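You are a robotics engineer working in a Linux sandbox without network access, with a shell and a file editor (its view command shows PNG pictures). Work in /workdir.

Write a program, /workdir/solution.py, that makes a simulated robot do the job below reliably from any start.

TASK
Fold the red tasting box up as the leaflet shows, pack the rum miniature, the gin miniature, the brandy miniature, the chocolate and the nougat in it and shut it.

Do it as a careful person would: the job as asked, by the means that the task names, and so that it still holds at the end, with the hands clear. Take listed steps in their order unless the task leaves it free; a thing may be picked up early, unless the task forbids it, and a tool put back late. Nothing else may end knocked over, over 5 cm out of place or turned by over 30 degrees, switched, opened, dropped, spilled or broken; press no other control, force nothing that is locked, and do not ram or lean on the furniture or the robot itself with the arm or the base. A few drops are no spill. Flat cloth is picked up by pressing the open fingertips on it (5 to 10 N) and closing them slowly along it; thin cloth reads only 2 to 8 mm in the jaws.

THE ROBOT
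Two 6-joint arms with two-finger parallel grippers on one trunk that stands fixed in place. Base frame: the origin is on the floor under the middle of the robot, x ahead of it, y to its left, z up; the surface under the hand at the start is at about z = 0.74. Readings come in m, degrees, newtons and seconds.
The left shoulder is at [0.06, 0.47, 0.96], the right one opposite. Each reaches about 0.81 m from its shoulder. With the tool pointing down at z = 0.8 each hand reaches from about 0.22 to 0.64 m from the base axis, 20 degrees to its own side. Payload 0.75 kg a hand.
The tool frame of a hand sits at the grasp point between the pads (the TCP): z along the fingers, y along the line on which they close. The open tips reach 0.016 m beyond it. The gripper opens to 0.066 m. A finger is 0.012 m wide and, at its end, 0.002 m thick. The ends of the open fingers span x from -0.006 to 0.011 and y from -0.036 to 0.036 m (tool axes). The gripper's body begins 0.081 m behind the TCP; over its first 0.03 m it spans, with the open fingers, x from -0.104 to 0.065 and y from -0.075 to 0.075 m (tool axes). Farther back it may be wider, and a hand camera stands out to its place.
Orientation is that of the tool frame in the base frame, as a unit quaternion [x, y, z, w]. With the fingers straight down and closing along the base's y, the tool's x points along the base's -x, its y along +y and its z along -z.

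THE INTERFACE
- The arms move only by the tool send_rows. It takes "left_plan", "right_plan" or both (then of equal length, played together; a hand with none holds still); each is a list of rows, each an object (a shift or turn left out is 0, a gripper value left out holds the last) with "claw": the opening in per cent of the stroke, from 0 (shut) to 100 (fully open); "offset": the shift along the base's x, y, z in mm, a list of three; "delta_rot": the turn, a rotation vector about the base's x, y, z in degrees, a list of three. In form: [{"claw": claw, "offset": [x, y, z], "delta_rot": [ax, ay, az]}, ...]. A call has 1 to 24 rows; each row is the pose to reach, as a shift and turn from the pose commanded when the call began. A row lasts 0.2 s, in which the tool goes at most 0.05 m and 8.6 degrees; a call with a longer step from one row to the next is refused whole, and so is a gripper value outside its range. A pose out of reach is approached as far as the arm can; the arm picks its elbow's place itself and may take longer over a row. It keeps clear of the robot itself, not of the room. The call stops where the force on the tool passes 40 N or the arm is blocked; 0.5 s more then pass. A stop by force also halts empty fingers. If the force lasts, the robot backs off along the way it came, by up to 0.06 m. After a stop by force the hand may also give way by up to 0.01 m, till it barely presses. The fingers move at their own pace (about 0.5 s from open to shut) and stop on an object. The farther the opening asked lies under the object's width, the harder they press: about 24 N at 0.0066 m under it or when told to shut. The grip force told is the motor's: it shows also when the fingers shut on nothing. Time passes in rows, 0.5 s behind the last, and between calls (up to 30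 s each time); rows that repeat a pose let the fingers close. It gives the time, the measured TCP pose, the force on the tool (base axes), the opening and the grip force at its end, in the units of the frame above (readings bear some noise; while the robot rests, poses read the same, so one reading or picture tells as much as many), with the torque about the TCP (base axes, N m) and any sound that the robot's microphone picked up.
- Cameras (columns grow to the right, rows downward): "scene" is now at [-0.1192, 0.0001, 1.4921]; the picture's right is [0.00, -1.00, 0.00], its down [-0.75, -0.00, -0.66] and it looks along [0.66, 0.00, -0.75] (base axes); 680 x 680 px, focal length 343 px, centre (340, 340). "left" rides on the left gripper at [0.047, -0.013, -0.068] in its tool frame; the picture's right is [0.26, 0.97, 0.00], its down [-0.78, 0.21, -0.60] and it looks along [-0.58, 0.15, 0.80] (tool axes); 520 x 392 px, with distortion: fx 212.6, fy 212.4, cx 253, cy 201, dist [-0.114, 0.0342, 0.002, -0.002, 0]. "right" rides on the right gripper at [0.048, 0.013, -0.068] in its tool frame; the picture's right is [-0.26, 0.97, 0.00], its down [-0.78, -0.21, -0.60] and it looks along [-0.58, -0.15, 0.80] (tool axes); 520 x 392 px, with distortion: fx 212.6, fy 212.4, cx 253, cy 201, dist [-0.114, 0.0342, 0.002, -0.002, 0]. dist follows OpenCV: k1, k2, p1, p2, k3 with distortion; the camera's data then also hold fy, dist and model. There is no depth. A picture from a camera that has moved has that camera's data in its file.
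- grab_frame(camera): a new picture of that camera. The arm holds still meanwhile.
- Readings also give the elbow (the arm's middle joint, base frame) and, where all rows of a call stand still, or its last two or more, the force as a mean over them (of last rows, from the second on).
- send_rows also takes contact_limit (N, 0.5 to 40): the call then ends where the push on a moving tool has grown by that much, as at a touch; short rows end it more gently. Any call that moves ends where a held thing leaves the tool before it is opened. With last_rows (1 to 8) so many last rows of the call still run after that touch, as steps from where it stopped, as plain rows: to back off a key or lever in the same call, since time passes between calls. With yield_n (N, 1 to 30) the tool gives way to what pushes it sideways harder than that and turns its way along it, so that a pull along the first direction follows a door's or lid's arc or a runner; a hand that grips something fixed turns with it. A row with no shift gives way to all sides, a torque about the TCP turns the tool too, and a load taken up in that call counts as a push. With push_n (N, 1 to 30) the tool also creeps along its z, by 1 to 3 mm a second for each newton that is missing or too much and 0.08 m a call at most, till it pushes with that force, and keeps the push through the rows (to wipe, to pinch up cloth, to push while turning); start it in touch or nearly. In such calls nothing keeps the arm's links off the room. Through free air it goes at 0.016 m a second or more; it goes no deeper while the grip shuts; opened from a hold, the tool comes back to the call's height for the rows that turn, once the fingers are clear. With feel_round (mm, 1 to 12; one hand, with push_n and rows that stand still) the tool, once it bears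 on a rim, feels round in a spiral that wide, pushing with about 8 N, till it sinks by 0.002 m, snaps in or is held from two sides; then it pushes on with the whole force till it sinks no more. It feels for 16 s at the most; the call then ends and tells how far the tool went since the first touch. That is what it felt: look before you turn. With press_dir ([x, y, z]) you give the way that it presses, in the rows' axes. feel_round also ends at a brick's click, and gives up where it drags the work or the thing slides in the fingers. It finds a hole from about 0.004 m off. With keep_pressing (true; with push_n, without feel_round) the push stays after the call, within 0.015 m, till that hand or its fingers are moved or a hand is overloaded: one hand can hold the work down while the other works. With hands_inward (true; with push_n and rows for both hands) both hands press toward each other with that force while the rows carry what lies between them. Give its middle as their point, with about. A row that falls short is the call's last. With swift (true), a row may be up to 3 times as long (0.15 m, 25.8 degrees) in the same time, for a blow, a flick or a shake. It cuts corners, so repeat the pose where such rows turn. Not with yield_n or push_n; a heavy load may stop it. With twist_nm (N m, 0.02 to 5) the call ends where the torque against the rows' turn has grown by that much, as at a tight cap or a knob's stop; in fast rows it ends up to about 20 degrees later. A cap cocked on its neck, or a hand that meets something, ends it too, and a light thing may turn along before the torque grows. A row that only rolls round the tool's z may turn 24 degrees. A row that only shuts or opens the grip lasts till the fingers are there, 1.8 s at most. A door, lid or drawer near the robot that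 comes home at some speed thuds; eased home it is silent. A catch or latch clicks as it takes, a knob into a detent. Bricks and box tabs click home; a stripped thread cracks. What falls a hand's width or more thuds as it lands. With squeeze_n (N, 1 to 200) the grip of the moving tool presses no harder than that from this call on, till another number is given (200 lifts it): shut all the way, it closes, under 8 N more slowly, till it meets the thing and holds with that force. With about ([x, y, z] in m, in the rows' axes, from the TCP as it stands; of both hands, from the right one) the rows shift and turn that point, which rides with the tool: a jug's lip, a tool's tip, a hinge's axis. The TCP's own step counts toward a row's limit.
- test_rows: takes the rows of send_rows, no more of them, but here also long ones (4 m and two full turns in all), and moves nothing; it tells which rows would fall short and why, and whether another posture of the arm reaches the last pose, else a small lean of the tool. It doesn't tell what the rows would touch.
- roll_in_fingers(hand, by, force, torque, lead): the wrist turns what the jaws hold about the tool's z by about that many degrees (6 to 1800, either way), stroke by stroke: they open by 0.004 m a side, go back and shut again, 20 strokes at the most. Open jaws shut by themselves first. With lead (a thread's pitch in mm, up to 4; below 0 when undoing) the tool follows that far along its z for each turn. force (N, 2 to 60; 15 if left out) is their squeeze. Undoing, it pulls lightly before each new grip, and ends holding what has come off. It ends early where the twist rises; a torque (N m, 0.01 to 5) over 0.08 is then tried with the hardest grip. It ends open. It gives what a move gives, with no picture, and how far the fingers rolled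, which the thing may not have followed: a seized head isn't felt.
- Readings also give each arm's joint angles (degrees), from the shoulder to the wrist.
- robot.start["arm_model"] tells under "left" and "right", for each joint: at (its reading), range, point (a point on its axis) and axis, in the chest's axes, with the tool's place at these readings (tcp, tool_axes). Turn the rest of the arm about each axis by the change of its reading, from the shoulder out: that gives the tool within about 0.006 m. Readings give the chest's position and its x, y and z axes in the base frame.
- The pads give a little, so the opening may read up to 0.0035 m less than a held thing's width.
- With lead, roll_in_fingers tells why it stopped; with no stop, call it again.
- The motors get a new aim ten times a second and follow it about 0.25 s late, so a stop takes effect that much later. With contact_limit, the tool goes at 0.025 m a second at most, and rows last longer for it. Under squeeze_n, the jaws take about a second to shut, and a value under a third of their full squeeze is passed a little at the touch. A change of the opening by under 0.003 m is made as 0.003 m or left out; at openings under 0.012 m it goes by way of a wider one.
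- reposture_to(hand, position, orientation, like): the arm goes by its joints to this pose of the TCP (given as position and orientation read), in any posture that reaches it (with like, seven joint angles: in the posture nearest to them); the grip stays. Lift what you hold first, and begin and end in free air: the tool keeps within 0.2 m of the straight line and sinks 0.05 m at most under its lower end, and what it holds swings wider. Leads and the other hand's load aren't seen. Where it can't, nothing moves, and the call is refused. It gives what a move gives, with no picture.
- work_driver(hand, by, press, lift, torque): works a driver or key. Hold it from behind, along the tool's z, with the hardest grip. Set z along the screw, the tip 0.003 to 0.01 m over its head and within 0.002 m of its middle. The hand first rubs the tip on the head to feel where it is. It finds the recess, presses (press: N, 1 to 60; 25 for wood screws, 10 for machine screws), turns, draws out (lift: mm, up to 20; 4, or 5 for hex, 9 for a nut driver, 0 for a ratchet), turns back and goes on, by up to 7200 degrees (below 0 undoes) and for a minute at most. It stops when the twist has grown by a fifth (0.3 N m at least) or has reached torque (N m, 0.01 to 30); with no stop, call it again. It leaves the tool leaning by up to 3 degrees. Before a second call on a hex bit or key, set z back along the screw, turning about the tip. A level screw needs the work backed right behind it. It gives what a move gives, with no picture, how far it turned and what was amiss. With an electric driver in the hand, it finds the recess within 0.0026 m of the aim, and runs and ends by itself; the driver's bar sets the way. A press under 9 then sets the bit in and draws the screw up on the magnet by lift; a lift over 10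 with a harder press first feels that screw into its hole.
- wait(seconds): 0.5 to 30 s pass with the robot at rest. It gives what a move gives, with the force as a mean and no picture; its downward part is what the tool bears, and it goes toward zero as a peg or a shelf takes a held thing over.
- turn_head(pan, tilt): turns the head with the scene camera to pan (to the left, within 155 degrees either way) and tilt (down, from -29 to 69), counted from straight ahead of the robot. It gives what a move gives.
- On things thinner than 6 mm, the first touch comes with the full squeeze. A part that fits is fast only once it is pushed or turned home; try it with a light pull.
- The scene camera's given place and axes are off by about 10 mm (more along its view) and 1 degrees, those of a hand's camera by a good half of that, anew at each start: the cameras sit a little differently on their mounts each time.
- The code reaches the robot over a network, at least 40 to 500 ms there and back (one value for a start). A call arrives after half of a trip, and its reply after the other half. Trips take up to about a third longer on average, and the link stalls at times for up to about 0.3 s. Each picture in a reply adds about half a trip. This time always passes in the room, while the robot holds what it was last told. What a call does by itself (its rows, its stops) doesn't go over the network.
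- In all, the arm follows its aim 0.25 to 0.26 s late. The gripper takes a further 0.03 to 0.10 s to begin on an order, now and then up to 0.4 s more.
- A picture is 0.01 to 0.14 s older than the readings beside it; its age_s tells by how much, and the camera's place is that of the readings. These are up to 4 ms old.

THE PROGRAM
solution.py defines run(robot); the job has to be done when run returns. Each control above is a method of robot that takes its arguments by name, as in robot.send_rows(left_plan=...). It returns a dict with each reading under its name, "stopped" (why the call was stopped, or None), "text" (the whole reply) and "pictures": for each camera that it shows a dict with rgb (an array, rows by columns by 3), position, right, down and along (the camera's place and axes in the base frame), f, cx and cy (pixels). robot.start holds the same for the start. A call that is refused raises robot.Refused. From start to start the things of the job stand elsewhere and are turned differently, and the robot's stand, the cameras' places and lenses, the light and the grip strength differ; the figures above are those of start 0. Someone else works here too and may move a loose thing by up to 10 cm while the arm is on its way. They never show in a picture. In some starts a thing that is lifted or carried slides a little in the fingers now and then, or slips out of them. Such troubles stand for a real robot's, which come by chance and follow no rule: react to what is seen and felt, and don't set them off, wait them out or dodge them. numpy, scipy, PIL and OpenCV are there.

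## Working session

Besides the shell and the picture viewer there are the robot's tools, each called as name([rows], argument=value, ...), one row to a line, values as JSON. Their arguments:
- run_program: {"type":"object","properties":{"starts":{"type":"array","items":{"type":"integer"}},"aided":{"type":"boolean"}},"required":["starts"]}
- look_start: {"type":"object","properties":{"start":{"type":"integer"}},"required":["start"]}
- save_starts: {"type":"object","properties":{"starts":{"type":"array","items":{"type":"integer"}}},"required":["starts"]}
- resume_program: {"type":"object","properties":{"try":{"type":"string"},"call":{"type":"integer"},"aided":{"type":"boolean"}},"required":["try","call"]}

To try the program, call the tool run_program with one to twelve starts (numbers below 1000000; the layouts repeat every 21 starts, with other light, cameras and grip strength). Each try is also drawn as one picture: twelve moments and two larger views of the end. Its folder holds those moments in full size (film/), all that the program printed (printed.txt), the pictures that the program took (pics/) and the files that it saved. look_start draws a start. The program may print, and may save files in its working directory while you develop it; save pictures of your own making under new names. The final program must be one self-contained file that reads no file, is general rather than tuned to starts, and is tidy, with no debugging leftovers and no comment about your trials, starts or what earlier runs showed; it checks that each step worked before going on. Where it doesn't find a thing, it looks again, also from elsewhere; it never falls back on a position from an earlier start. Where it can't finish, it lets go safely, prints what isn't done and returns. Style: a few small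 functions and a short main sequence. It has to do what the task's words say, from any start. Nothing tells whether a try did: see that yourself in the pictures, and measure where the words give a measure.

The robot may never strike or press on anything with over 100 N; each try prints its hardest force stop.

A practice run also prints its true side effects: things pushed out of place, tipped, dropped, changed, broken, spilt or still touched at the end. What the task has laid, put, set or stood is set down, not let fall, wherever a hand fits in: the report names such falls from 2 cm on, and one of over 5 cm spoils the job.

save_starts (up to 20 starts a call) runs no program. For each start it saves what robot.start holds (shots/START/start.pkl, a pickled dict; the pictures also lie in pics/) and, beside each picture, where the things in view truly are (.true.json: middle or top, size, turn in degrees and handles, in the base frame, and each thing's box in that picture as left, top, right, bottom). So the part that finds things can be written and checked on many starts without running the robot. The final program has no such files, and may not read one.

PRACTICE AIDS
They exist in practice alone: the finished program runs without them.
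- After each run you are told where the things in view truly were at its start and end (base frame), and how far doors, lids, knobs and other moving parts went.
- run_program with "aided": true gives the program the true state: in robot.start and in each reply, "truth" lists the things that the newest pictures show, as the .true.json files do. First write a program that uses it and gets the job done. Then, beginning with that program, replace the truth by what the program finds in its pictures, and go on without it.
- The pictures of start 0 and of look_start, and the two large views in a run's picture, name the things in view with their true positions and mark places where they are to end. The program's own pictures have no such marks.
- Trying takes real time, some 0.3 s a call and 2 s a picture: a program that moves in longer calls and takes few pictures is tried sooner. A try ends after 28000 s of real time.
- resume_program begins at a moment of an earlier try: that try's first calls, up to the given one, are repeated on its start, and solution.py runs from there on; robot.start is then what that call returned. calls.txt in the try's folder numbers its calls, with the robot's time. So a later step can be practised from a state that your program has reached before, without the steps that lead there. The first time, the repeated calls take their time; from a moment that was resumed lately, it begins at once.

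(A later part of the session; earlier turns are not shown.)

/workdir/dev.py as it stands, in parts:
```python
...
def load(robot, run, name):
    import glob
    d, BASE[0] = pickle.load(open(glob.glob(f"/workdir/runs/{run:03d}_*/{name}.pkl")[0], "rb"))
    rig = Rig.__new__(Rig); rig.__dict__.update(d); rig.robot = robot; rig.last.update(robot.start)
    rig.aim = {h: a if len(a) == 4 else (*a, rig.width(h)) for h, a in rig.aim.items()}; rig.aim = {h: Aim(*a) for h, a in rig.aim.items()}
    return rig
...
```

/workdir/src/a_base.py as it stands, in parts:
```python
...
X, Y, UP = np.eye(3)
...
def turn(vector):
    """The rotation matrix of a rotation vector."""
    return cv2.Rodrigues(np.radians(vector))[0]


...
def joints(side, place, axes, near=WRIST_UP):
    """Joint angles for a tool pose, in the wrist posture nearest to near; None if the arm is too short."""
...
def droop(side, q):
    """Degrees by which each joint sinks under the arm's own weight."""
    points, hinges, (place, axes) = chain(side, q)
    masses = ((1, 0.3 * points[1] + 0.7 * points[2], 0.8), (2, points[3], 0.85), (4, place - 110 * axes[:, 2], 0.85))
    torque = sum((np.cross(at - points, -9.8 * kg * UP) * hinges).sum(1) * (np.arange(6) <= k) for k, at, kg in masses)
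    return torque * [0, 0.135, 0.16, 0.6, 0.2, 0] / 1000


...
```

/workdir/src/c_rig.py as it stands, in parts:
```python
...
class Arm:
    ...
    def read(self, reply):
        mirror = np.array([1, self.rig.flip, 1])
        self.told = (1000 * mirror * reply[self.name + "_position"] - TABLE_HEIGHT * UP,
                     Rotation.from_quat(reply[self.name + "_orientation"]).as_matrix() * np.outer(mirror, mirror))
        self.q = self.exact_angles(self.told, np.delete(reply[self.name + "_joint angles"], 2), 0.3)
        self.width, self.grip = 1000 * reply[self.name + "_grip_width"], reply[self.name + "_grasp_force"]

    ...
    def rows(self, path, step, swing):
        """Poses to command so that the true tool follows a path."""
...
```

```bash
cd /workdir && cat > tr <<'E'
#!/bin/sh
# ./tr RUN [from to] compact trace
f=$(ls -d runs/$1_* | head -1)/trace.txt
awk -v a=${2:-0} -v b=${3:-99999} '($1+0>=a && $1+0<=b) || /^=====|^ENDED/' $f | sed -E 's/ \[[ 0-9.e-]*\]$//; s/<(fold_sides|fold_front|crease_wings_and_flap|clear_table|pack|shut)//; s/ +/ /g; s/\[ /[/g; s/ \]/]/g' | cut -c1-${W:-200}
E
chmod +x tr; ./tr 065
```

```text
===== 2 fold the sides up call 106 flip 1
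107 go<travel<bring R[-33 -36 61] e[-2 -1 -7] F[1 0 2] w66.0 g0 | | 461 -58 7 
109 FIT s 302/303 box [462.5 -52.5 7.] err [1.5 5.5 0.] 
109 FIT R 229/230 box [462.5 -52.6 7.] err [1.5 5.4 0.] 
110 go<bring<fold_up R[-31 -35 6] e[-1 -1 -1] F[1 1 0] w66.0 g0 | | 461 -58 7 
111 work<bring<fold_up R[-31 -36 3] e[0 -1 0] F[-4 -3 22] w65.3 g0 | | 461 -58 7 
112 work<bring<fold_up R[-84 -46 3] e[3 -4 0] F[7 3 9] w66.0 g0 | | 422 -74 1 
113 work<let_go<bring R[-85 -45 5] e[-2 0 0] F[3 3 -4] w66.0 g0 | | 421 -75 1 
114 work<let_go<bring R[-84 -46 67] e[0 0 3] F[-1 0 -3] w66.0 g0 | | 421 -75 1 
115 FIT s 252/252 box [422.7 -69.2 1.5] err [1.7 5.8 0.5] 
116 go<travel<fold_up R[-123 -22 61] e[-1 -2 0] F[1 1 2] w50.2 g0 | | 421 -75 1 
118 FIT s 255/255 box [422.8 -69.2 1.5] err [1.8 5.8 0.5] 
118 FIT R 198/201 box [423. -69.2 1.5] err [2. 5.8 0.5] 
119 go<prise<fold_up R[-125 -21 27] e[0 -1 -1] F[2 0 1] w57.1 g0 | | 421 -75 1 
120 go<settle<prise R[-124 -20 6] e[1 -1 -1] F[2 1 2] w57.1 g0 | | 421 -75 1 
121 work<prise<fold_up R[-123 -24 1] e[2 -4 0] F[-1 -3 25] w50.2 g10 | | 421 -75 1 
122 work<prise<fold_up R[-122 -23 9] e[4 -3 0] F[-4 -5 22] w49.5 g12 | ns18 | 421 -75 1 
123 work<prise<fold_up R[-121 -23 15] e[2 -2 -1] F[-5 -4 23] w44.6 g14 | ns31 | 421 -75 1 
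124 work<prise<fold_up R[-118 -23 20] e[0 -2 1] F[-7 -6 24] w44.6 g14 | ns45 | 421 -75 1 
125 wait<prise<fold_up R[-118 -22 20] e[1 -2 1] F[-8 -4 24] w44.2 g13 | ns45 | 421 -75 1 
126 work<let_go<fold_up R[-122 -21 27] e[-4 2 4] F[-5 -4 11] w64.0 g0 | ns22 | 424 -73 1 
127 work<let_go<fold_up R[-118 -21 67] e[-1 1 -1] F[7 5 -2] w66.0 g0 | ns22 | 425 -73 1 
128 go<travel<fold_up R[-121 -17 64] e[0 3 3] F[3 4 -2] w48.8 g0 | ns22 | 425 -73 1 
130 FIT s 260/261 box [426.9 -67.5 1.6] err [1.9 5.5 0.6] ns22/22
130 FIT R 179/181 box [426.9 -67.5 1.6] err [1.9 5.5 0.6] ns22/22
131 go<travel<bring R[-28 -38 64] e[2 -3 -4] F[0 -1 2] w66.0 g0 | ns22 | 425 -73 1 
133 FIT s 284/285 box [427.1 -67.4 1.6] err [2.1 5.6 0.6] ns22/22
133 FIT R 193/193 box [427.2 -67.4 1.6] err [2.2 5.6 0.6] ns22/22
134 go<bring<fold_up R[-30 -39 7] e[0 -4 0] F[2 1 1] w66.0 g0 | ns22 | 425 -73 1 
135 work<bring<fold_up R[-30 -40 3] e[0 -5 0] F[-3 -4 21] w65.3 g0 | ns22 | 425 -73 1 
136 work<bring<fold_up R[-43 -40 3] e[3 -4 0] F[7 3 7] w65.7 g0 | ns22 | 417 -74 1 
137 work<let_go<bring R[-46 -41 5] e[-3 0 0] F[2 2 -4] w66.0 g0 | ns22 | 415 -74 1 
138 work<let_go<bring R[-43 -36 68] e[0 4 3] F[0 0 -3] w66.0 g0 | ns22 | 415 -74 1 
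139 FIT s 257/257 box [417.4 -69.2 0.7] err [2.4 4.8 -0.3] ns22/22
140 go<travel<fold_up R[-121 -18 61] e[1 2 0] F[0 1 2] w50.2 g0 | ns22 | 415 -74 1 
142 FIT s 260/261 box [417.5 -69.2 0.7] err [2.5 4.8 -0.3] ns22/22
142 FIT R 172/174 box [417.5 -69.2 0.7] err [2.5 4.8 -0.3] ns22/22
143 go<overbend<fold_up R[-137 -18 62] e[0 2 4] F[3 6 -3] w60.1 g0 | ns22 | 415 -74 1 
144 go<settle<overbend R[-139 -22 8] e[-3 -2 -1] F[1 0 2] w60.1 g0 | ns22 | 415 -74 1 
145 go<settle<overbend R[-140 -22 6] e[-3 -2 -3] F[0 -2 2] w60.1 g0 | ns22 | 415 -74 1 
146 go<settle<overbend R[-140 -23 6] e[-3 -3 -3] F[-1 -4 3] w60.1 g0 | ns21 | 415 -75 1 
147 go<settle<overbend R[-140 -23 6] e[-3 -3 -3] F[-1 -2 1] w60.1 g0 | ns21 | 415 -75 1 
148 go<settle<overbend R[-140 -21 6] e[-3 -1 -2] F[-1 -1 0] w60.1 g0 | ns20 | 415 -75 1 
149 work<overbend<fold_up R[-140 -19 12] e[-3 1 3] F[-4 -7 12] w23.4 g28 | ns24 | 408 -74 0 
150 work<overbend<fold_up R[-81 -9 41] e[6 10 26] F[-4 -3 28] w10.2 g28 | ns91 | 437 -61 0 
151 wait<overbend<fold_up R[-80 -9 41] e[6 11 26] F[0 0 28] w9.9 g28 | ns92 | 437 -62 0 
152 work<overbend<fold_up R[-96 -9 37] e[5 11 16] F[2 5 8] w5.3 g28 | ns67 | 437 -62 0 
153 work<let_go<fold_up R[-95 -3 44] e[0 6 5] F[-1 0 -2] w40.3 g0 | ns54 | 437 -62 0 
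154 work<let_go<fold_up R[-95 -2 89] e[1 7 4] F[-1 0 -2] w40.3 g0 | ns54 | 437 -62 0 
155 go<travel<fold_up R[-120 -17 65] e[1 3 4] F[3 4 -2] w49.8 g0 | ns54 | 437 -62 0 
157 FIT s 239/244 box [438.3 -56.4 0.5] err [1.3 5.6 0.5] ns80/54
157 FIT R 147/150 box [438.3 -56.4 0.5] err [1.3 5.6 0.5] ns54/54
158 go<travel<bring R[-28 -37 65] e[2 -2 -3] F[-2 -1 1] w66.0 g0 | ns54 | 437 -62 0 
160 FIT s 240/245 box [438.6 -56.4 0.5] err [1.6 5.6 0.5] ns54/54
160 FIT R 191/191 box [438.6 -56.3 0.6] err [1.6 5.7 0.6] ns54/54
161 go<bring<fold_up R[-27 -36 9] e[3 -1 2] F[2 1 1] w66.0 g0 | ns54 | 437 -62 0 
162 work<bring<fold_up R[-28 -38 3] e[2 -3 0] F[0 -2 19] w65.7 g0 | ns54 | 437 -62 0 
163 work<bring<fold_up R[-56 -50 3] e[1 -2 0] F[7 4 9] w66.0 g0 | ns53 | 416 -73 -1 
164 work<let_go<bring R[-57 -49 6] e[-1 1 1] F[4 5 -3] w66.0 g0 | ns53 | 415 -73 -1 
165 work<let_go<bring R[-56 -48 67] e[-1 1 3] F[0 -1 -2] w66.0 g0 | ns53 | 415 -73 -1 
166 FIT s 253/257 box [417.4 -67.9 -1.1] err [2.4 5.1 -0.1] ns54/53
167 go<travel<fold_up R[-126 -17 60] e[-5 3 -1] F[-1 1 1] w49.8 g0 | ns53 | 415 -73 -1 
169 FIT s 243/246 box [417.1 -67.9 -1.1] err [2.1 5.1 -0.1] ns54/53
169 FIT R 158/159 box [417. -67.9 -1.2] err [2. 5.1 -0.2] ns53/53
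170 go<overbend<fold_up R[-127 -18 58] e[-2 2 0] F[-1 1 2] w43.9 g0 | ns53 | 415 -73 -1 
171 go<settle<overbend R[-127 -21 17] e[-2 -1 0] F[0 1 2] w43.9 g0 | ns53 | 415 -73 -1 
172 go<settle<overbend R[-127 -22 15] e[-2 -2 -2] F[-1 -1 2] w43.9 g0 | ns53 | 415 -73 -1 
173 go<settle<overbend R[-127 -22 15] e[-2 -2 -2] F[-2 -2 2] w43.9 g0 | ns53 | 415 -73 -1 
174 go<settle<overbend R[-127 -23 15] e[-2 -3 -3] F[-2 -4 1] w43.9 g0 | ns53 | 415 -73 -1 
175 go<settle<overbend R[-127 -23 15] e[-2 -3 -3] F[-1 -4 1] w43.9 g0 | ns53 | 415 -73 -1 
176 work<overbend<fold_up R[-115 -23 22] e[10 -3 4] F[0 -4 6] w2.0 g28 | ns88 | 402 -73 -2 
177 work<overbend<fold_up R[-87 -18 16] e[-1 2 1] F[-4 -3 8] w2.0 g28 | ns136 nfe-1 nbe-1 | 414 -67 -1 
178 wait<overbend<fold_up R[-87 -18 16] e[0 2 0] F[-2 0 7] w2.0 g28 | ns137 nfe-4 nbe-4 | 414 -68 -2 
179 work<overbend<fold_up R[-99 -20 22] e[2 0 1] F[3 5 -3] w2.0 g27 | ba-1 ns92 nfe-1 nbe-1 | 416 -70 -2 1
180 work<let_go<fold_up R[-96 -18 28] e[3 2 4] F[0 0 -2] w39.9 g0 | ns82 nfe-1 nbe-1 | 417 -70 -1 
181 work<let_go<fold_up R[-93 -19 72] e[6 1 2] F[0 -1 -4] w39.9 g0 | ns82 nfe-1 nbe-1 | 417 -70 -1 
182 go<travel<fold_up R[-117 -20 65] e[4 0 4] F[2 4 -1] w49.8 g0 | ns82 nfe-1 nbe-1 | 417 -70 -1 
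184 FIT s 331/337 box [418.8 -65.2 -1.4] err [1.8 4.8 -0.4] ns81/82 nfe-0/-1 nbe-0/-1
184 FIT R 237/275 box [418.9 -65.2 -1.3] err [1.9 4.8 -0.3] ns81/82 nfe-0/-1 nbe-0/-1
185 go<travel<bring R[-27 -38 68] e[3 -3 0] F[0 1 1] w66.0 g0 | ns82 nfe-1 nbe-1 | 417 -70 -1 
187 FIT s 357/363 box [419.2 -65.2 -1.3] err [2.2 4.8 -0.3] ns81/82 nfe-0/-1 nbe-0/-1
187 FIT R 193/195 box [419.2 -65.1 -1.3] err [2.2 4.9 -0.3] ns81/82 nfe-0/-1 nbe-0/-1
188 go<bring<fold_up R[-29 -38 4] e[2 -3 -3] F[0 -2 2] w66.0 g0 | ns82 nfe-1 nbe-1 | 417 -70 -1 
189 work<bring<fold_up R[-27 -38 3] e[3 -3 0] F[2 0 20] w65.7 g0 | ns82 nfe-1 nbe-1 | 417 -70 -1 
190 work<bring<fold_up R[-112 -73 3] e[1 -1 0] F[6 3 6] w66.0 g1 | ns81 nfe-1 nbe-1 | 355 -97 -5 
191 work<let_go<bring R[-115 -74 8] e[-3 -1 3] F[0 1 -3] w66.0 g0 | ns81 nfe-1 nbe-1 | 352 -98 -5 
192 work<let_go<bring R[-112 -69 71] e[0 4 6] F[0 0 -3] w66.0 g0 | ns81 nfe-1 nbe-1 | 352 -98 -5 
193 FIT s 191/191 box [354.9 -93.3 -5.1] err [2.9 4.7 -0.1] ns81/81 nfe-0/-1 nbe-0/-1
194 go<travel<bring R[-31 -33 72] e[-1 2 5] F[-2 -4 1] w66.0 g0 | ns81 nfe-1 nbe-1 | 352 -98 -5 
196 FIT s 181/181 box [354.7 -93.3 -5.2] err [2.7 4.7 -0.2] ns81/81 nfe-0/-1 nbe-0/-1
196 FIT R 170/176 box [354.7 -93.3 -5.2] err [2.7 4.7 -0.2] ns81/81 nfe-0/-1 nbe-0/-1
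197 go<bring<fold_up R[-30 -35 7] e[0 0 0] F[1 1 1] w66.0 g0 | ns81 nfe-1 nbe-1 | 352 -98 -5 
198 work<bring<fold_up R[-31 -36 3] e[-1 -1 0] F[-1 -3 22] w65.7 g0 | ns81 nfe-1 nbe-1 | 352 -98 -5 
199 work<bring<fold_up R[-44 -46 3] e[2 0 0] F[6 5 8] w66.0 g1 | ns81 nfe-1 nbe-1 | 343 -105 -5 
200 work<let_go<bring R[-45 -43 6] e[-1 2 1] F[-1 -1 -3] w66.0 g0 | ns81 nfe-1 nbe-1 | 341 -105 -5 
201 work<let_go<bring R[-43 -43 68] e[0 2 3] F[1 0 -2] w66.0 g0 | ns81 nfe-1 nbe-1 | 341 -105 -5 
202 FIT s 173/175 box [343.1 -100.6 -5.1] err [2.1 4.4 -0.1] ns81/81 nfe-0/-1 nbe-0/-1
203 go<travel<bring R[-30 -33 67] e[0 2 -1] F[-3 -4 1] w66.0 g0 | ns81 nfe-1 nbe-1 | 341 -105 -5 
205 FIT s 174/175 box [343. -100.5 -5.1] err [2. 4.5 -0.1] ns81/81 nfe-0/-1 nbe-0/-1
205 FIT R 153/159 box [343. -100.5 -5.1] err [2. 4.5 -0.1] ns81/81 nfe-0/-1 nbe-0/-1
206 go<bring<fold_up R[-30 -37 7] e[0 -2 0] F[0 1 2] w66.0 g0 | ns81 nfe-1 nbe-1 | 341 -105 -5 
207 work<bring<fold_up R[-30 -38 3] e[0 -3 0] F[-1 -2 25] w65.3 g0 | ns81 nfe-1 nbe-1 | 341 -105 -5 
208 work<bring<fold_up R[-32 -41 3] e[3 -3 0] F[6 4 6] w66.0 g0 | ns81 nfe-1 nbe-1 | 340 -105 -5 
209 work<let_go<bring R[-33 -42 5] e[-1 -1 0] F[0 2 -3] w66.0 g0 | ns81 nfe-1 nbe-1 | 339 -106 -5 
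210 work<let_go<bring R[-31 -40 67] e[1 1 2] F[-1 -1 -2] w66.0 g0 | ns81 nfe-1 nbe-1 | 339 -106 -5 
211 FIT s 173/176 box [341. -101. -5.2] err [2. 5. -0.2] ns81/81 nfe-0/-1 nbe-0/-1
212 go<travel<bring R[-30 -35 67] e[0 0 -1] F[-1 -4 1] w66.0 g0 | ns81 nfe-1 nbe-1 | 339 -106 -5 
214 FIT s 174/177 box [341. -100.9 -5.2] err [2. 5.1 -0.2] ns81/81 nfe-0/-1 nbe-0/-1
214 FIT R 155/161 box [341.2 -101. -5.2] err [2.2 5. -0.2] ns81/81 nfe-0/-1 nbe-0/-1
215 go<bring<fold_up R[-31 -35 6] e[-1 0 -1] F[0 1 2] w66.0 g0 | ns81 nfe-1 nbe-1 | 339 -106 -5 
216 work<bring<fold_up R[-31 -36 3] e[-1 -1 0] F[-2 -3 21] w65.7 g0 | ns81 nfe-1 nbe-1 | 339 -106 -5 
217 work<bring<fold_up R[-32 -39 3] e[1 -2 0] F[6 4 6] w66.0 g0 | ns81 nfe-1 nbe-1 | 339 -106 -5 
218 work<let_go<bring R[-33 -40 8] e[-1 -1 3] F[1 1 -3] w66.0 g0 | ns81 nfe-1 nbe-1 | 338 -107 -5 
219 work<let_go<bring R[-31 -36 70] e[1 2 5] F[0 -1 -3] w66.0 g0 | ns81 nfe-1 nbe-1 | 338 -107 -5 
220 FIT s 167/170 box [339.6 -102.1 -5.3] err [1.6 4.9 -0.3] ns81/81 nfe-0/-1 nbe-0/-1
221 go<travel<bring R[-30 -32 73] e[0 3 5] F[1 0 -4] w66.0 g0 | ns81 nfe-1 nbe-1 | 338 -107 -5 
223 FIT s 169/172 box [339.6 -102.1 -5.3] err [1.6 4.9 -0.3] ns81/81 nfe-0/-1 nbe-0/-1
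223 FIT R 161/164 box [339.4 -102.1 -5.3] err [1.4 4.9 -0.3] ns81/81 nfe-0/-1 nbe-0/-1
224 go<bring<fold_up R[-31 -34 7] e[-1 1 0] F[0 0 2] w66.0 g0 | ns81 nfe-1 nbe-1 | 338 -107 -5 
225 work<bring<fold_up R[-33 -36 2] e[-2 -1 -1] F[0 -2 24] w65.7 g0 | ns81 nfe-1 nbe-1 | 338 -107 -5 
226 work<bring<fold_up R[-32 -39 3] e[-1 -3 0] F[1 -1 10] w66.0 g0 | ns81 nfe-1 nbe-1 | 338 -107 -5 
227 work<let_go<bring R[-32 -40 7] e[0 -1 2] F[3 3 -2] w66.0 g0 | ns81 nfe-1 nbe-1 | 337 -108 -5 
228 work<let_go<bring R[-30 -38 69] e[2 1 4] F[-1 0 -2] w66.0 g0 | ns81 nfe-1 nbe-1 | 337 -108 -5 
229 FIT s 167/168 box [338.8 -102.7 -5.4] err [1.8 5.3 -0.4] ns81/81 nfe-0/-1 nbe-0/-1
230 go<travel<bring R[-28 -35 72] e[2 0 4] F[0 -2 -2] w66.0 g0 | ns81 nfe-1 nbe-1 | 337 -108 -5 
232 FIT s 169/173 box [338.6 -102.7 -5.4] err [1.6 5.3 -0.4] ns81/81 nfe-0/-1 nbe-0/-1
232 FIT R 161/167 box [338.7 -102.7 -5.3] err [1.7 5.3 -0.3] ns81/81 nfe-0/-1 nbe-0/-1
233 go<bring<fold_up R[-32 -39 6] e[-2 -4 -1] F[1 1 2] w66.0 g0 | ns81 nfe-1 nbe-1 | 337 -108 -5 
234 work<bring<fold_up R[-32 -40 3] e[-2 -5 0] F[-4 -9 27] w65.3 g0 | ns81 nfe-1 nbe-1 | 337 -108 -5 
235 work<bring<fold_up R[-32 -42 3] e[-1 -7 0] F[-2 -6 22] w65.3 g0 | ns81 nfe-1 nbe-1 | 337 -107 -5 
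236 work<let_go<bring R[-33 -44 5] e[-1 -2 0] F[1 2 -3] w66.0 g0 | ns81 nfe-1 nbe-1 | 337 -108 -5 
237 work<let_go<bring R[-31 -40 67] e[1 3 2] F[-1 1 -3] w66.0 g0 | ns81 nfe-1 nbe-1 | 337 -108 -5 
238 FIT s 168/170 box [338.7 -102.5 -5.3] err [1.7 5.5 -0.3] ns81/81 nfe-0/-1 nbe-0/-1
239 go<travel<bring R[-28 -32 69] e[2 2 1] F[-2 -4 1] w66.0 g0 | ns81 nfe-1 nbe-1 | 337 -108 -5 
241 FIT s 169/172 box [338.5 -102.4 -5.3] err [1.5 5.6 -0.3] ns81/81 nfe-0/-1 nbe-0/-1
241 FIT R 161/164 box [338.6 -102.5 -5.3] err [1.6 5.5 -0.3] ns81/81 nfe-0/-1 nbe-0/-1
242 go<bring<fold_up R[-31 -37 5] e[-1 -2 -2] F[1 0 2] w66.0 g0 | ns81 nfe-1 nbe-1 | 337 -108 -5 
243 work<bring<fold_up R[-31 -38 3] e[-1 -3 0] F[-2 -4 25] w65.7 g0 | ns81 nfe-1 nbe-1 | 337 -108 -5 
244 work<bring<fold_up R[-31 -40 3] e[0 -5 0] F[-1 -4 19] w65.3 g0 | ns81 nfe-1 nbe-1 | 337 -108 -5 
245 work<let_go<bring R[-31 -41 6] e[-1 -1 1] F[1 4 -2] w66.0 g0 | ns81 nfe-1 nbe-1 | 337 -108 -5 
246 work<let_go<bring R[-29 -37 67] e[2 3 2] F[-1 -1 -3] w66.0 g0 | ns81 nfe-1 nbe-1 | 337 -108 -5 
247 FIT s 169/170 box [338. -103.3 -5.4] err [1. 4.7 -0.4] ns81/81 nfe-0/-1 nbe-0/-1
247 FAILED bring<fold_up the box won't slide to its place
ENDED the box won't slide to its place
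```

```bash
cd /workdir; ls old | tr '\n' ' '; python3 - <<'E'
import json,glob
for s in range(21):
    t=json.load(open(glob.glob(f'shots/{s}/pics/*scene.true.json')[0])); t=t if isinstance(t,list) else t.get('things',t)
    b=[x for x in t if x['name']=='red tasting box'][0]; print(s,[round(1000*v) for v in b['centre'][:2]],b['yaw'],end='; ')
E
```

```text
an1.py an2.py an3.py an4.py dev.py e1.py e10.py e11.py e12.py e13.py e14.py e15.py e16.py e17.py e18.py e19.py e2.py e20.py e21.py e22.py e23.py e24.py e25.py e26.py e27.py e28.py e29.py e3.py e30.py e31.py e32.py e33.py e34.py e35.py e36.py e37.py e38.py e39.py e4.py e40.py e41.py e42.py e43.py e44.py e45.py e46.py e5.py e6.py e7.py e8.py e9.py fold.py lib.py mk rig.py steps.py steps2.py steps3.py steps4.py steps5.py steps6.py vis.py 0 [395, 125] 137.0; 1 [404, -103] -5.0; 2 [405, -64] 36.0; 3 [428, -13] 26.0; 4 [442, -86] -10.0; 5 [446, -106] 9.0; 6 [426, 88] -173.0; 7 [452, -78] 33.0; 8 [461, -58] 7.0; 9 [330, -185] 17.0; 10 [330, -12] 25.0; 11 [367, -79] 10.0; 12 [370, 4] -13.0; 13 [316, -79] -2.0; 14 [390, -223] 4.0; 15 [449, 41] -20.0; 16 [455, -156] -16.0; 17 [387, 15] 14.0; 18 [470, -46] -169.0; 19 [399, -24] -4.0; 20 [426, -53] -11.0; 
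```

```bash
cd /workdir && cat > j1.py <<'E'
import pickle,sys,glob,numpy as np
exec(open('src/a_base.py').read()); np.set_printoptions(precision=2,suppress=True,linewidth=200)
log=pickle.load(open(glob.glob(f'runs/{sys.argv[1]}_*/log.pkl')[0],'rb')); name=sys.argv[2]; side=1 if name=='left' else -1; last=None
for n,who,r,x,arms in log:
    if not int(sys.argv[3])<=n<=int(sys.argv[4]): continue
    told=(1000*np.array(r[name+'_position'])-740*UP,Rotation.from_quat(r[name+'_orientation']).as_matrix())
    q=joints(side,*told,np.delete(r[name+'_joint angles'],2)); c=joints(side,*arms[name][1],q)
    e=x[17+(9 if side<0 else 0):][:9]; a=arms[name][0]; t=joints(side,a[0]-e[6:],a[1],q+e[:6])-e[:6]
    print(n,who[:12],'moved',q-last if last is not None else '', 'cmd-q+droop',c-q+droop(side,q),'miss',t-q); last=q
E
python3 j1.py 065 right 167 175; python3 j1.py 064 right 59 70;  python3 j1.py 064 right 85 92
```

```text
167 go<travel<fo moved  cmd-q+droop [-10.51   4.79 -10.91  -0.68   4.73 -10.61] miss [-0.74 -0.04 -0.06  0.18  0.21 -0.65]
170 go<overbend< moved [-0.06  0.07  0.52  0.29 -0.54 -0.21] cmd-q+droop [ 0.27  1.36  0.11 -1.48 -0.09  1.35] miss [-0.29 -0.    0.03 -0.17  0.16  0.12]
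171 go<settle<ov moved [-0.24  4.38  1.63 -0.03 -6.03  0.12] cmd-q+droop [ 0.52 -2.92 -0.97 -1.44  5.44  1.53] miss [-0.06  0.34 -0.77 -0.13  0.66  0.  ]
172 go<settle<ov moved [-0.    0.24 -0.01 -0.08  0.02 -0.03] cmd-q+droop [ 0.47  1.54 -0.09 -1.43 -0.05  1.61] miss [-0.06  0.1  -0.76 -0.05  0.64  0.03]
173 go<settle<ov moved [-0.01  0.    0.02 -0.   -0.03 -0.01] cmd-q+droop [ 0.45  1.77 -0.5  -1.45  0.24  1.61] miss [-0.05  0.1  -0.79 -0.05  0.66  0.04]
174 go<settle<ov moved [ 0.01  0.09 -0.12 -0.03  0.4   0.03] cmd-q+droop [ 0.42  1.75 -0.53 -1.43 -0.03  1.59] miss [-0.06  0.01 -0.66 -0.02  0.27  0.01]
175 go<settle<ov moved [-0.06 -0.06  0.11  0.14 -0.08 -0.15] cmd-q+droop [ 0.47  1.83 -0.8  -1.59  0.19  1.75] miss [-0.    0.06 -0.78 -0.17  0.35  0.16]
59 go<travel<ta moved  cmd-q+droop [-10.66 -67.17  63.96  -0.73   2.91  14.38] miss [-0.07  0.26 -1.68 -0.49  1.08  0.37]
61 go<settle<ta moved [-0.03  2.93  0.02 -0.04 -2.98 -1.98] cmd-q+droop [ 0.47 -0.81 -0.25 -0.82  3.08  2.21] miss [-0.    0.19 -1.16 -0.45  0.65  0.39]
62 go<settle<ta moved [ 0.01  0.09 -0.13  0.    0.03  0.01] cmd-q+droop [ 0.46  2.14 -0.42 -0.92  0.08  0.38] miss [-0.01  0.1  -1.03 -0.45  0.62  0.38]
63 go<settle<ta moved [ 0.05 -0.01  0.32 -0.11 -0.19 -0.01] cmd-q+droop [ 0.41  2.28 -0.97 -0.9   0.53  0.55] miss [-0.07  0.11 -1.36 -0.34  0.81  0.39]
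64 go<settle<ta moved [-0.03  0.34 -0.58  0.03  0.46 -0.05] cmd-q+droop [ 0.44  1.96 -0.6  -1.01  0.19  0.68] miss [-0.04 -0.24 -0.78 -0.36  0.35  0.44]
65 go<settle<ta moved [-0.01  0.03 -0.35 -0.26  0.12 -0.04] cmd-q+droop [ 0.43  1.96 -0.92 -0.81  0.39  0.79] miss [-0.03 -0.26 -0.43 -0.1   0.22  0.48]
66 go<settle<ta moved [ 0.06  2.11 -0.57 -0.2  -2.09  0.3 ] cmd-q+droop [ 0.36 -0.3  -0.75 -0.68  2.62  0.58] miss [-0.09 -0.1   0.47  0.1  -0.28  0.18]
67 go<settle<ta moved [-0.02 -0.05  0.14  0.09 -0.33 -0.05] cmd-q+droop [ 0.38  1.95 -0.76 -0.82  0.4   0.73] miss [-0.07 -0.05  0.33  0.01  0.05  0.23]
68 go<settle<ta moved [ 0.   -0.    0.05 -0.   -0.05  0.01] cmd-q+droop [ 0.35  1.89 -0.58 -0.77  0.34  0.79] miss [-0.07 -0.05  0.28  0.01  0.1   0.22]
69 go<settle<ta moved [-0.    0.09 -0.16  0.01  0.18 -0.12] cmd-q+droop [ 0.34  1.79 -0.35 -0.79  0.18  0.96] miss [-0.07 -0.14  0.44 -0.   -0.09  0.34]
70 go<settle<ta moved [-0.03 -0.02  0.09 -0.01 -0.17  0.34] cmd-q+droop [ 0.35  1.8  -0.38 -0.77  0.37  0.66] miss [-0.05 -0.11  0.35  0.01  0.09 -0.  ]
85 go<travel<ta moved  cmd-q+droop [-32.08  -9.77  16.25  -1.8   -7.93 -31.  ] miss [-0.2   0.69 -0.08  0.34  0.18 -0.8 ]
87 go<settle<ta moved [-0.64  5.6   1.1   0.14 -5.96  1.77] cmd-q+droop [ 1.31 -3.69 -0.02 -1.94  3.78  0.31] miss [ 0.12 -0.09 -0.46  0.2   0.61  0.12]
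88 go<settle<ta moved [-0.02  0.02 -0.    0.   -0.01  0.22] cmd-q+droop [ 0.47  1.57  0.71 -1.87 -1.67  2.45] miss [ 0.14 -0.1  -0.46  0.2   0.62 -0.1 ]
89 go<settle<ta moved [ 0.01  0.02 -0.01 -0.02  0.1   0.11] cmd-q+droop [ 0.52  1.49  0.49 -1.82 -1.53  2.39] miss [ 0.13 -0.13 -0.45  0.21  0.52 -0.21]
90 go<settle<ta moved [-0.07  0.02 -0.04  0.17  0.14 -0.21] cmd-q+droop [ 0.61  1.45  0.43 -1.95 -1.54  2.56] miss [ 0.2  -0.14 -0.41  0.04  0.38 -0.  ]
91 go<settle<ta moved [ 0.07  0.08 -0.08 -0.2   0.11  0.23] cmd-q+droop [ 0.57  1.34  0.42 -1.71 -1.55  2.28] miss [ 0.12 -0.22 -0.34  0.24  0.27 -0.23]
92 go<settle<ta moved [-0.12  3.58 -0.03  0.67 -3.85 -0.43] cmd-q+droop [ 0.72 -2.24  0.34 -2.37  2.38  2.71] miss [ 0.24  0.13 -0.07 -0.43 -0.04  0.2 ]
```

```bash
cd /workdir && cat > j2.py <<'E'
import pickle,sys,glob,numpy as np
exec(open('src/a_base.py').read()); np.set_printoptions(precision=2,suppress=True,linewidth=200)
for name in ('left','right'):
  side=1 if name=='left' else -1; rows=[]
  for run in sys.argv[1:]:
    log=pickle.load(open(glob.glob(f'runs/{run}_*/log.pkl')[0],'rb')); last=None
    for (n,who,r,x,arms),nx in zip(log,log[1:]):
        told=(1000*np.array(r[name+'_position'])-740*UP,Rotation.from_quat(r[name+'_orientation']).as_matrix())
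        q=joints(side,*told,np.delete(r[name+'_joint angles'],2)); c=joints(side,*nx[4][name][1],q)
        if last is not None and who.startswith('go<settle') and c is not None and np.abs(c-q).max()<6 and np.abs(q-last).max()>0: rows.append((q-last,c-q+droop(side,q),droop(side,q)))
        last=q
  a=np.array(rows); print(name,len(a))
  for j in range(6):
    s=''
    for lo,hi in ((-99,-1),(-1,-.25),(-.25,.25),(.25,1),(1,99)):
        k=(a[:,0,j]>lo)&(a[:,0,j]<=hi); s+=f' [{k.sum():2d}] {a[k,1,j].mean():5.2f}±{a[k,1,j].std():.2f}' if k.any() else ' '*16
    print('J',j+1,s,'droop',a[:,2,j].mean().round(2))
E
python3 j2.py 064 065
```

```text
left 26
J 1  [ 1] -0.55±0.00                 [24]  0.51±0.62                 [ 1]  0.86±0.00 droop 0.0
J 2                                  [23]  1.10±0.28                 [ 3]  1.50±0.42 droop 0.72
J 3                  [ 1]  0.78±0.00 [22]  1.10±0.62 [ 1]  2.41±0.00 [ 2]  2.14±0.32 droop 0.61
J 4  [ 1] -2.49±0.00 [ 1] -2.76±0.00 [23] -0.64±1.04 [ 1]  0.77±0.00                 droop 0.03
J 5  [ 2] -3.49±0.20 [ 4] -3.54±0.44 [20] -1.37±1.10                                 droop 0.0
J 6  [ 1] -0.88±0.00 [ 1] -0.79±0.00 [23]  1.00±1.07                 [ 1]  2.90±0.00 droop 0.0
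right 42
J 1                  [ 2] -0.21±0.66 [39]  0.42±0.28 [ 1]  1.03±0.00                 droop 0.0
J 2                  [ 2]  0.37±0.34 [32]  1.21±0.64 [ 1]  1.98±0.00 [ 7]  1.74±0.25 droop 0.94
J 3                  [ 3] -1.07±0.32 [32]  0.27±0.71 [ 4]  0.60±1.06 [ 3]  0.30±0.33 droop 0.52
J 4  [ 1] -1.73±0.00 [ 3] -1.69±0.59 [35] -1.09±0.67 [ 2] -2.35±0.08 [ 1]  1.18±0.00 droop 0.01
J 5  [ 8] -0.92±0.92 [ 3] -1.68±1.41 [28] -0.57±0.89 [ 3] -0.06±0.54                 droop -0.0
J 6  [ 2] -0.67±1.07 [ 2]  0.29±2.33 [34]  1.41±0.72 [ 2]  0.70±0.02 [ 2]  2.52±0.14 droop 0.0
```

```bash
cd /workdir && cat > j3.py <<'E'
import pickle,sys,glob,numpy as np
from scipy.optimize import least_squares
exec(open('src/a_base.py').read()); np.set_printoptions(precision=2,suppress=True,linewidth=200)
for name in ('left','right'):
  side=1 if name=='left' else -1; rows=[]
  for run in sys.argv[1:]:
    log=pickle.load(open(glob.glob(f'runs/{run}_*/log.pkl')[0],'rb')); last=None
    for (n,who,r,x,arms),nx in zip(log,log[1:]):
        told=(1000*np.array(r[name+'_position'])-740*UP,Rotation.from_quat(r[name+'_orientation']).as_matrix())
        q=joints(side,*told,np.delete(r[name+'_joint angles'],2)); c=joints(side,*nx[4][name][1],q); t=joints(side,*arms[name][0][:2],q)
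        if last is not None and who.startswith('go<') and c is not None and np.abs(c-q).max()<6 and np.abs(q-last).max()>0 and np.abs(nx[4][name][1][0]-arms[name][1][0]).max()>1: rows.append((q,q-last,nx[4][name][1],who))
        last=q
  def res(p,dbg=0):
    out=[]
    for q,dq,(pl,ax),who in rows:
        c=joints(side,pl+p[:3],ax@turn(p[3:6]),q); out.append(c-q+droop(side,q)*np.r_[1,p[12:16],1])
    out=np.array(out); dq=np.array([r[1] for r in rows]); ok=(np.abs(dq)>0.5)&np.array([['travel' not in r[3]] for r in rows])
    if dbg: return out,dq
    return np.r_[((out-p[6:12]*np.sign(dq))*ok).ravel(), (out*0.4*~ok).ravel(),0.3*(p[12:16]-1)]
  p=least_squares(res,np.r_[np.zeros(12),np.ones(4)],loss='soft_l1',f_scale=.3).x; print(name,len(rows),'offset',p[:6],'fric',p[6:12],'droop',p[12:])
  out,dq=res(p,1); st=np.array(['travel' not in r[3] for r in rows])
  for j in range(6):
    s=''
    for lo,hi in ((-99,-1),(-1,-.25),(-.25,.25),(.25,1),(1,99)):
        k=(dq[:,j]>lo)&(dq[:,j]<=hi)&st; s+=f' [{k.sum():2d}] {out[k,j].mean():5.2f}±{out[k,j].std():.2f}' if k.any() else ' '*16
    print('J',j+1,s,' travel %.2f±%.2f'%(out[~st,j].mean(),out[~st,j].std()))
E
python3 j3.py 064 065; python3 -c "
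import pickle;s=pickle.load(open('shots/8/start.pkl','rb'));print([s[k] for k in ('left_position','left_orientation','right_position','right_orientation')])
for i in range(6):
  s=pickle.load(open(f'shots/{i}/start.pkl','rb'));print([s[k] for k in ('left_orientation','right_orientation')])"
```

```text
left 20 offset [ 0.82  0.28 10.43  1.19 -0.89 -0.25] fric [ 0.12  0.74  0.34 -0.03  0.11  0.01] droop [0.75 1.28 0.98 1.02]
J 1  [ 1] -0.28±0.00                 [ 5] -0.19±0.18                 [ 1] -0.04±0.00  travel 0.02±0.20
J 2  [ 1] -1.23±0.00                 [ 3]  0.59±0.26                 [ 3]  0.58±0.23  travel 0.11±0.65
J 3  [ 1] -0.49±0.00 [ 1] -0.18±0.00 [ 2] -0.14±0.02 [ 1]  0.54±0.00 [ 2]  0.36±0.23  travel -0.00±0.53
J 4  [ 1]  0.09±0.00 [ 1] -0.07±0.00 [ 4]  0.24±0.15 [ 1] -0.08±0.00                  travel -0.00±0.13
J 5  [ 2] -0.13±0.17 [ 4] -0.05±0.34                                 [ 1] -0.04±0.00  travel -0.01±0.28
J 6  [ 1] -0.08±0.00 [ 1]  0.03±0.00 [ 4]  0.12±0.23                 [ 1] -0.06±0.00  travel 0.04±0.40
right 58 offset [ 1.55  0.34  6.93 -0.73 -0.86  0.02] fric [0.34 0.68 0.4  0.01 0.06 0.31] droop [0.85 1.18 1.03 1.01]
J 1                  [ 2] -0.39±0.04 [24]  0.03±0.19 [ 1]  0.38±0.00 [ 1]  0.20±0.00  travel 0.05±0.26
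J 2  [ 3] -1.04±0.14 [ 1] -1.11±0.00 [ 5]  0.33±0.41 [ 1]  0.89±0.00 [18]  0.65±0.20  travel 0.27±0.63
J 3  [ 1] -0.17±0.00 [ 4] -0.52±0.34 [ 5]  0.10±0.11 [ 4]  0.58±0.16 [14]  0.33±0.29  travel -0.07±0.47
J 4  [ 1] -0.14±0.00 [ 4] -0.00±0.16 [18]  0.13±0.15 [ 4]  0.03±0.13 [ 1] -0.03±0.00  travel -0.01±0.18
J 5  [18] -0.04±0.26 [ 3] -0.22±0.18 [ 4]  0.14±0.18 [ 1]  0.29±0.00 [ 2] -0.10±0.03  travel 0.08±0.25
J 6  [ 2] -0.34±0.12 [ 2] -0.18±0.14 [17] -0.04±0.19 [ 4] -0.09±0.07 [ 3]  0.40±0.15  travel 0.08±0.37
[[0.3449, 0.0739, 1.0304], [0.003, 1.0, 0.01, -0.008], [0.357, -0.2164, 1.0222], [-0.002, 1.0, -0.006, -0.007]]
[[0.002, 1.0, 0.009, -0.005], [-0.002, 1.0, -0.009, -0.007]]
[[0.003, 1.0, 0.01, -0.007], [-0.003, 1.0, -0.006, -0.005]]
[[0.002, 1.0, 0.01, -0.007], [-0.001, 1.0, -0.007, -0.007]]
[[0.003, 1.0, 0.009, -0.007], [-0.003, 1.0, -0.006, -0.009]]
[[0.003, 1.0, 0.01, -0.005], [0.0, 1.0, -0.005, -0.007]]
[[0.003, 1.0, 0.009, -0.007], [-0.002, 1.0, -0.005, -0.008]]
```

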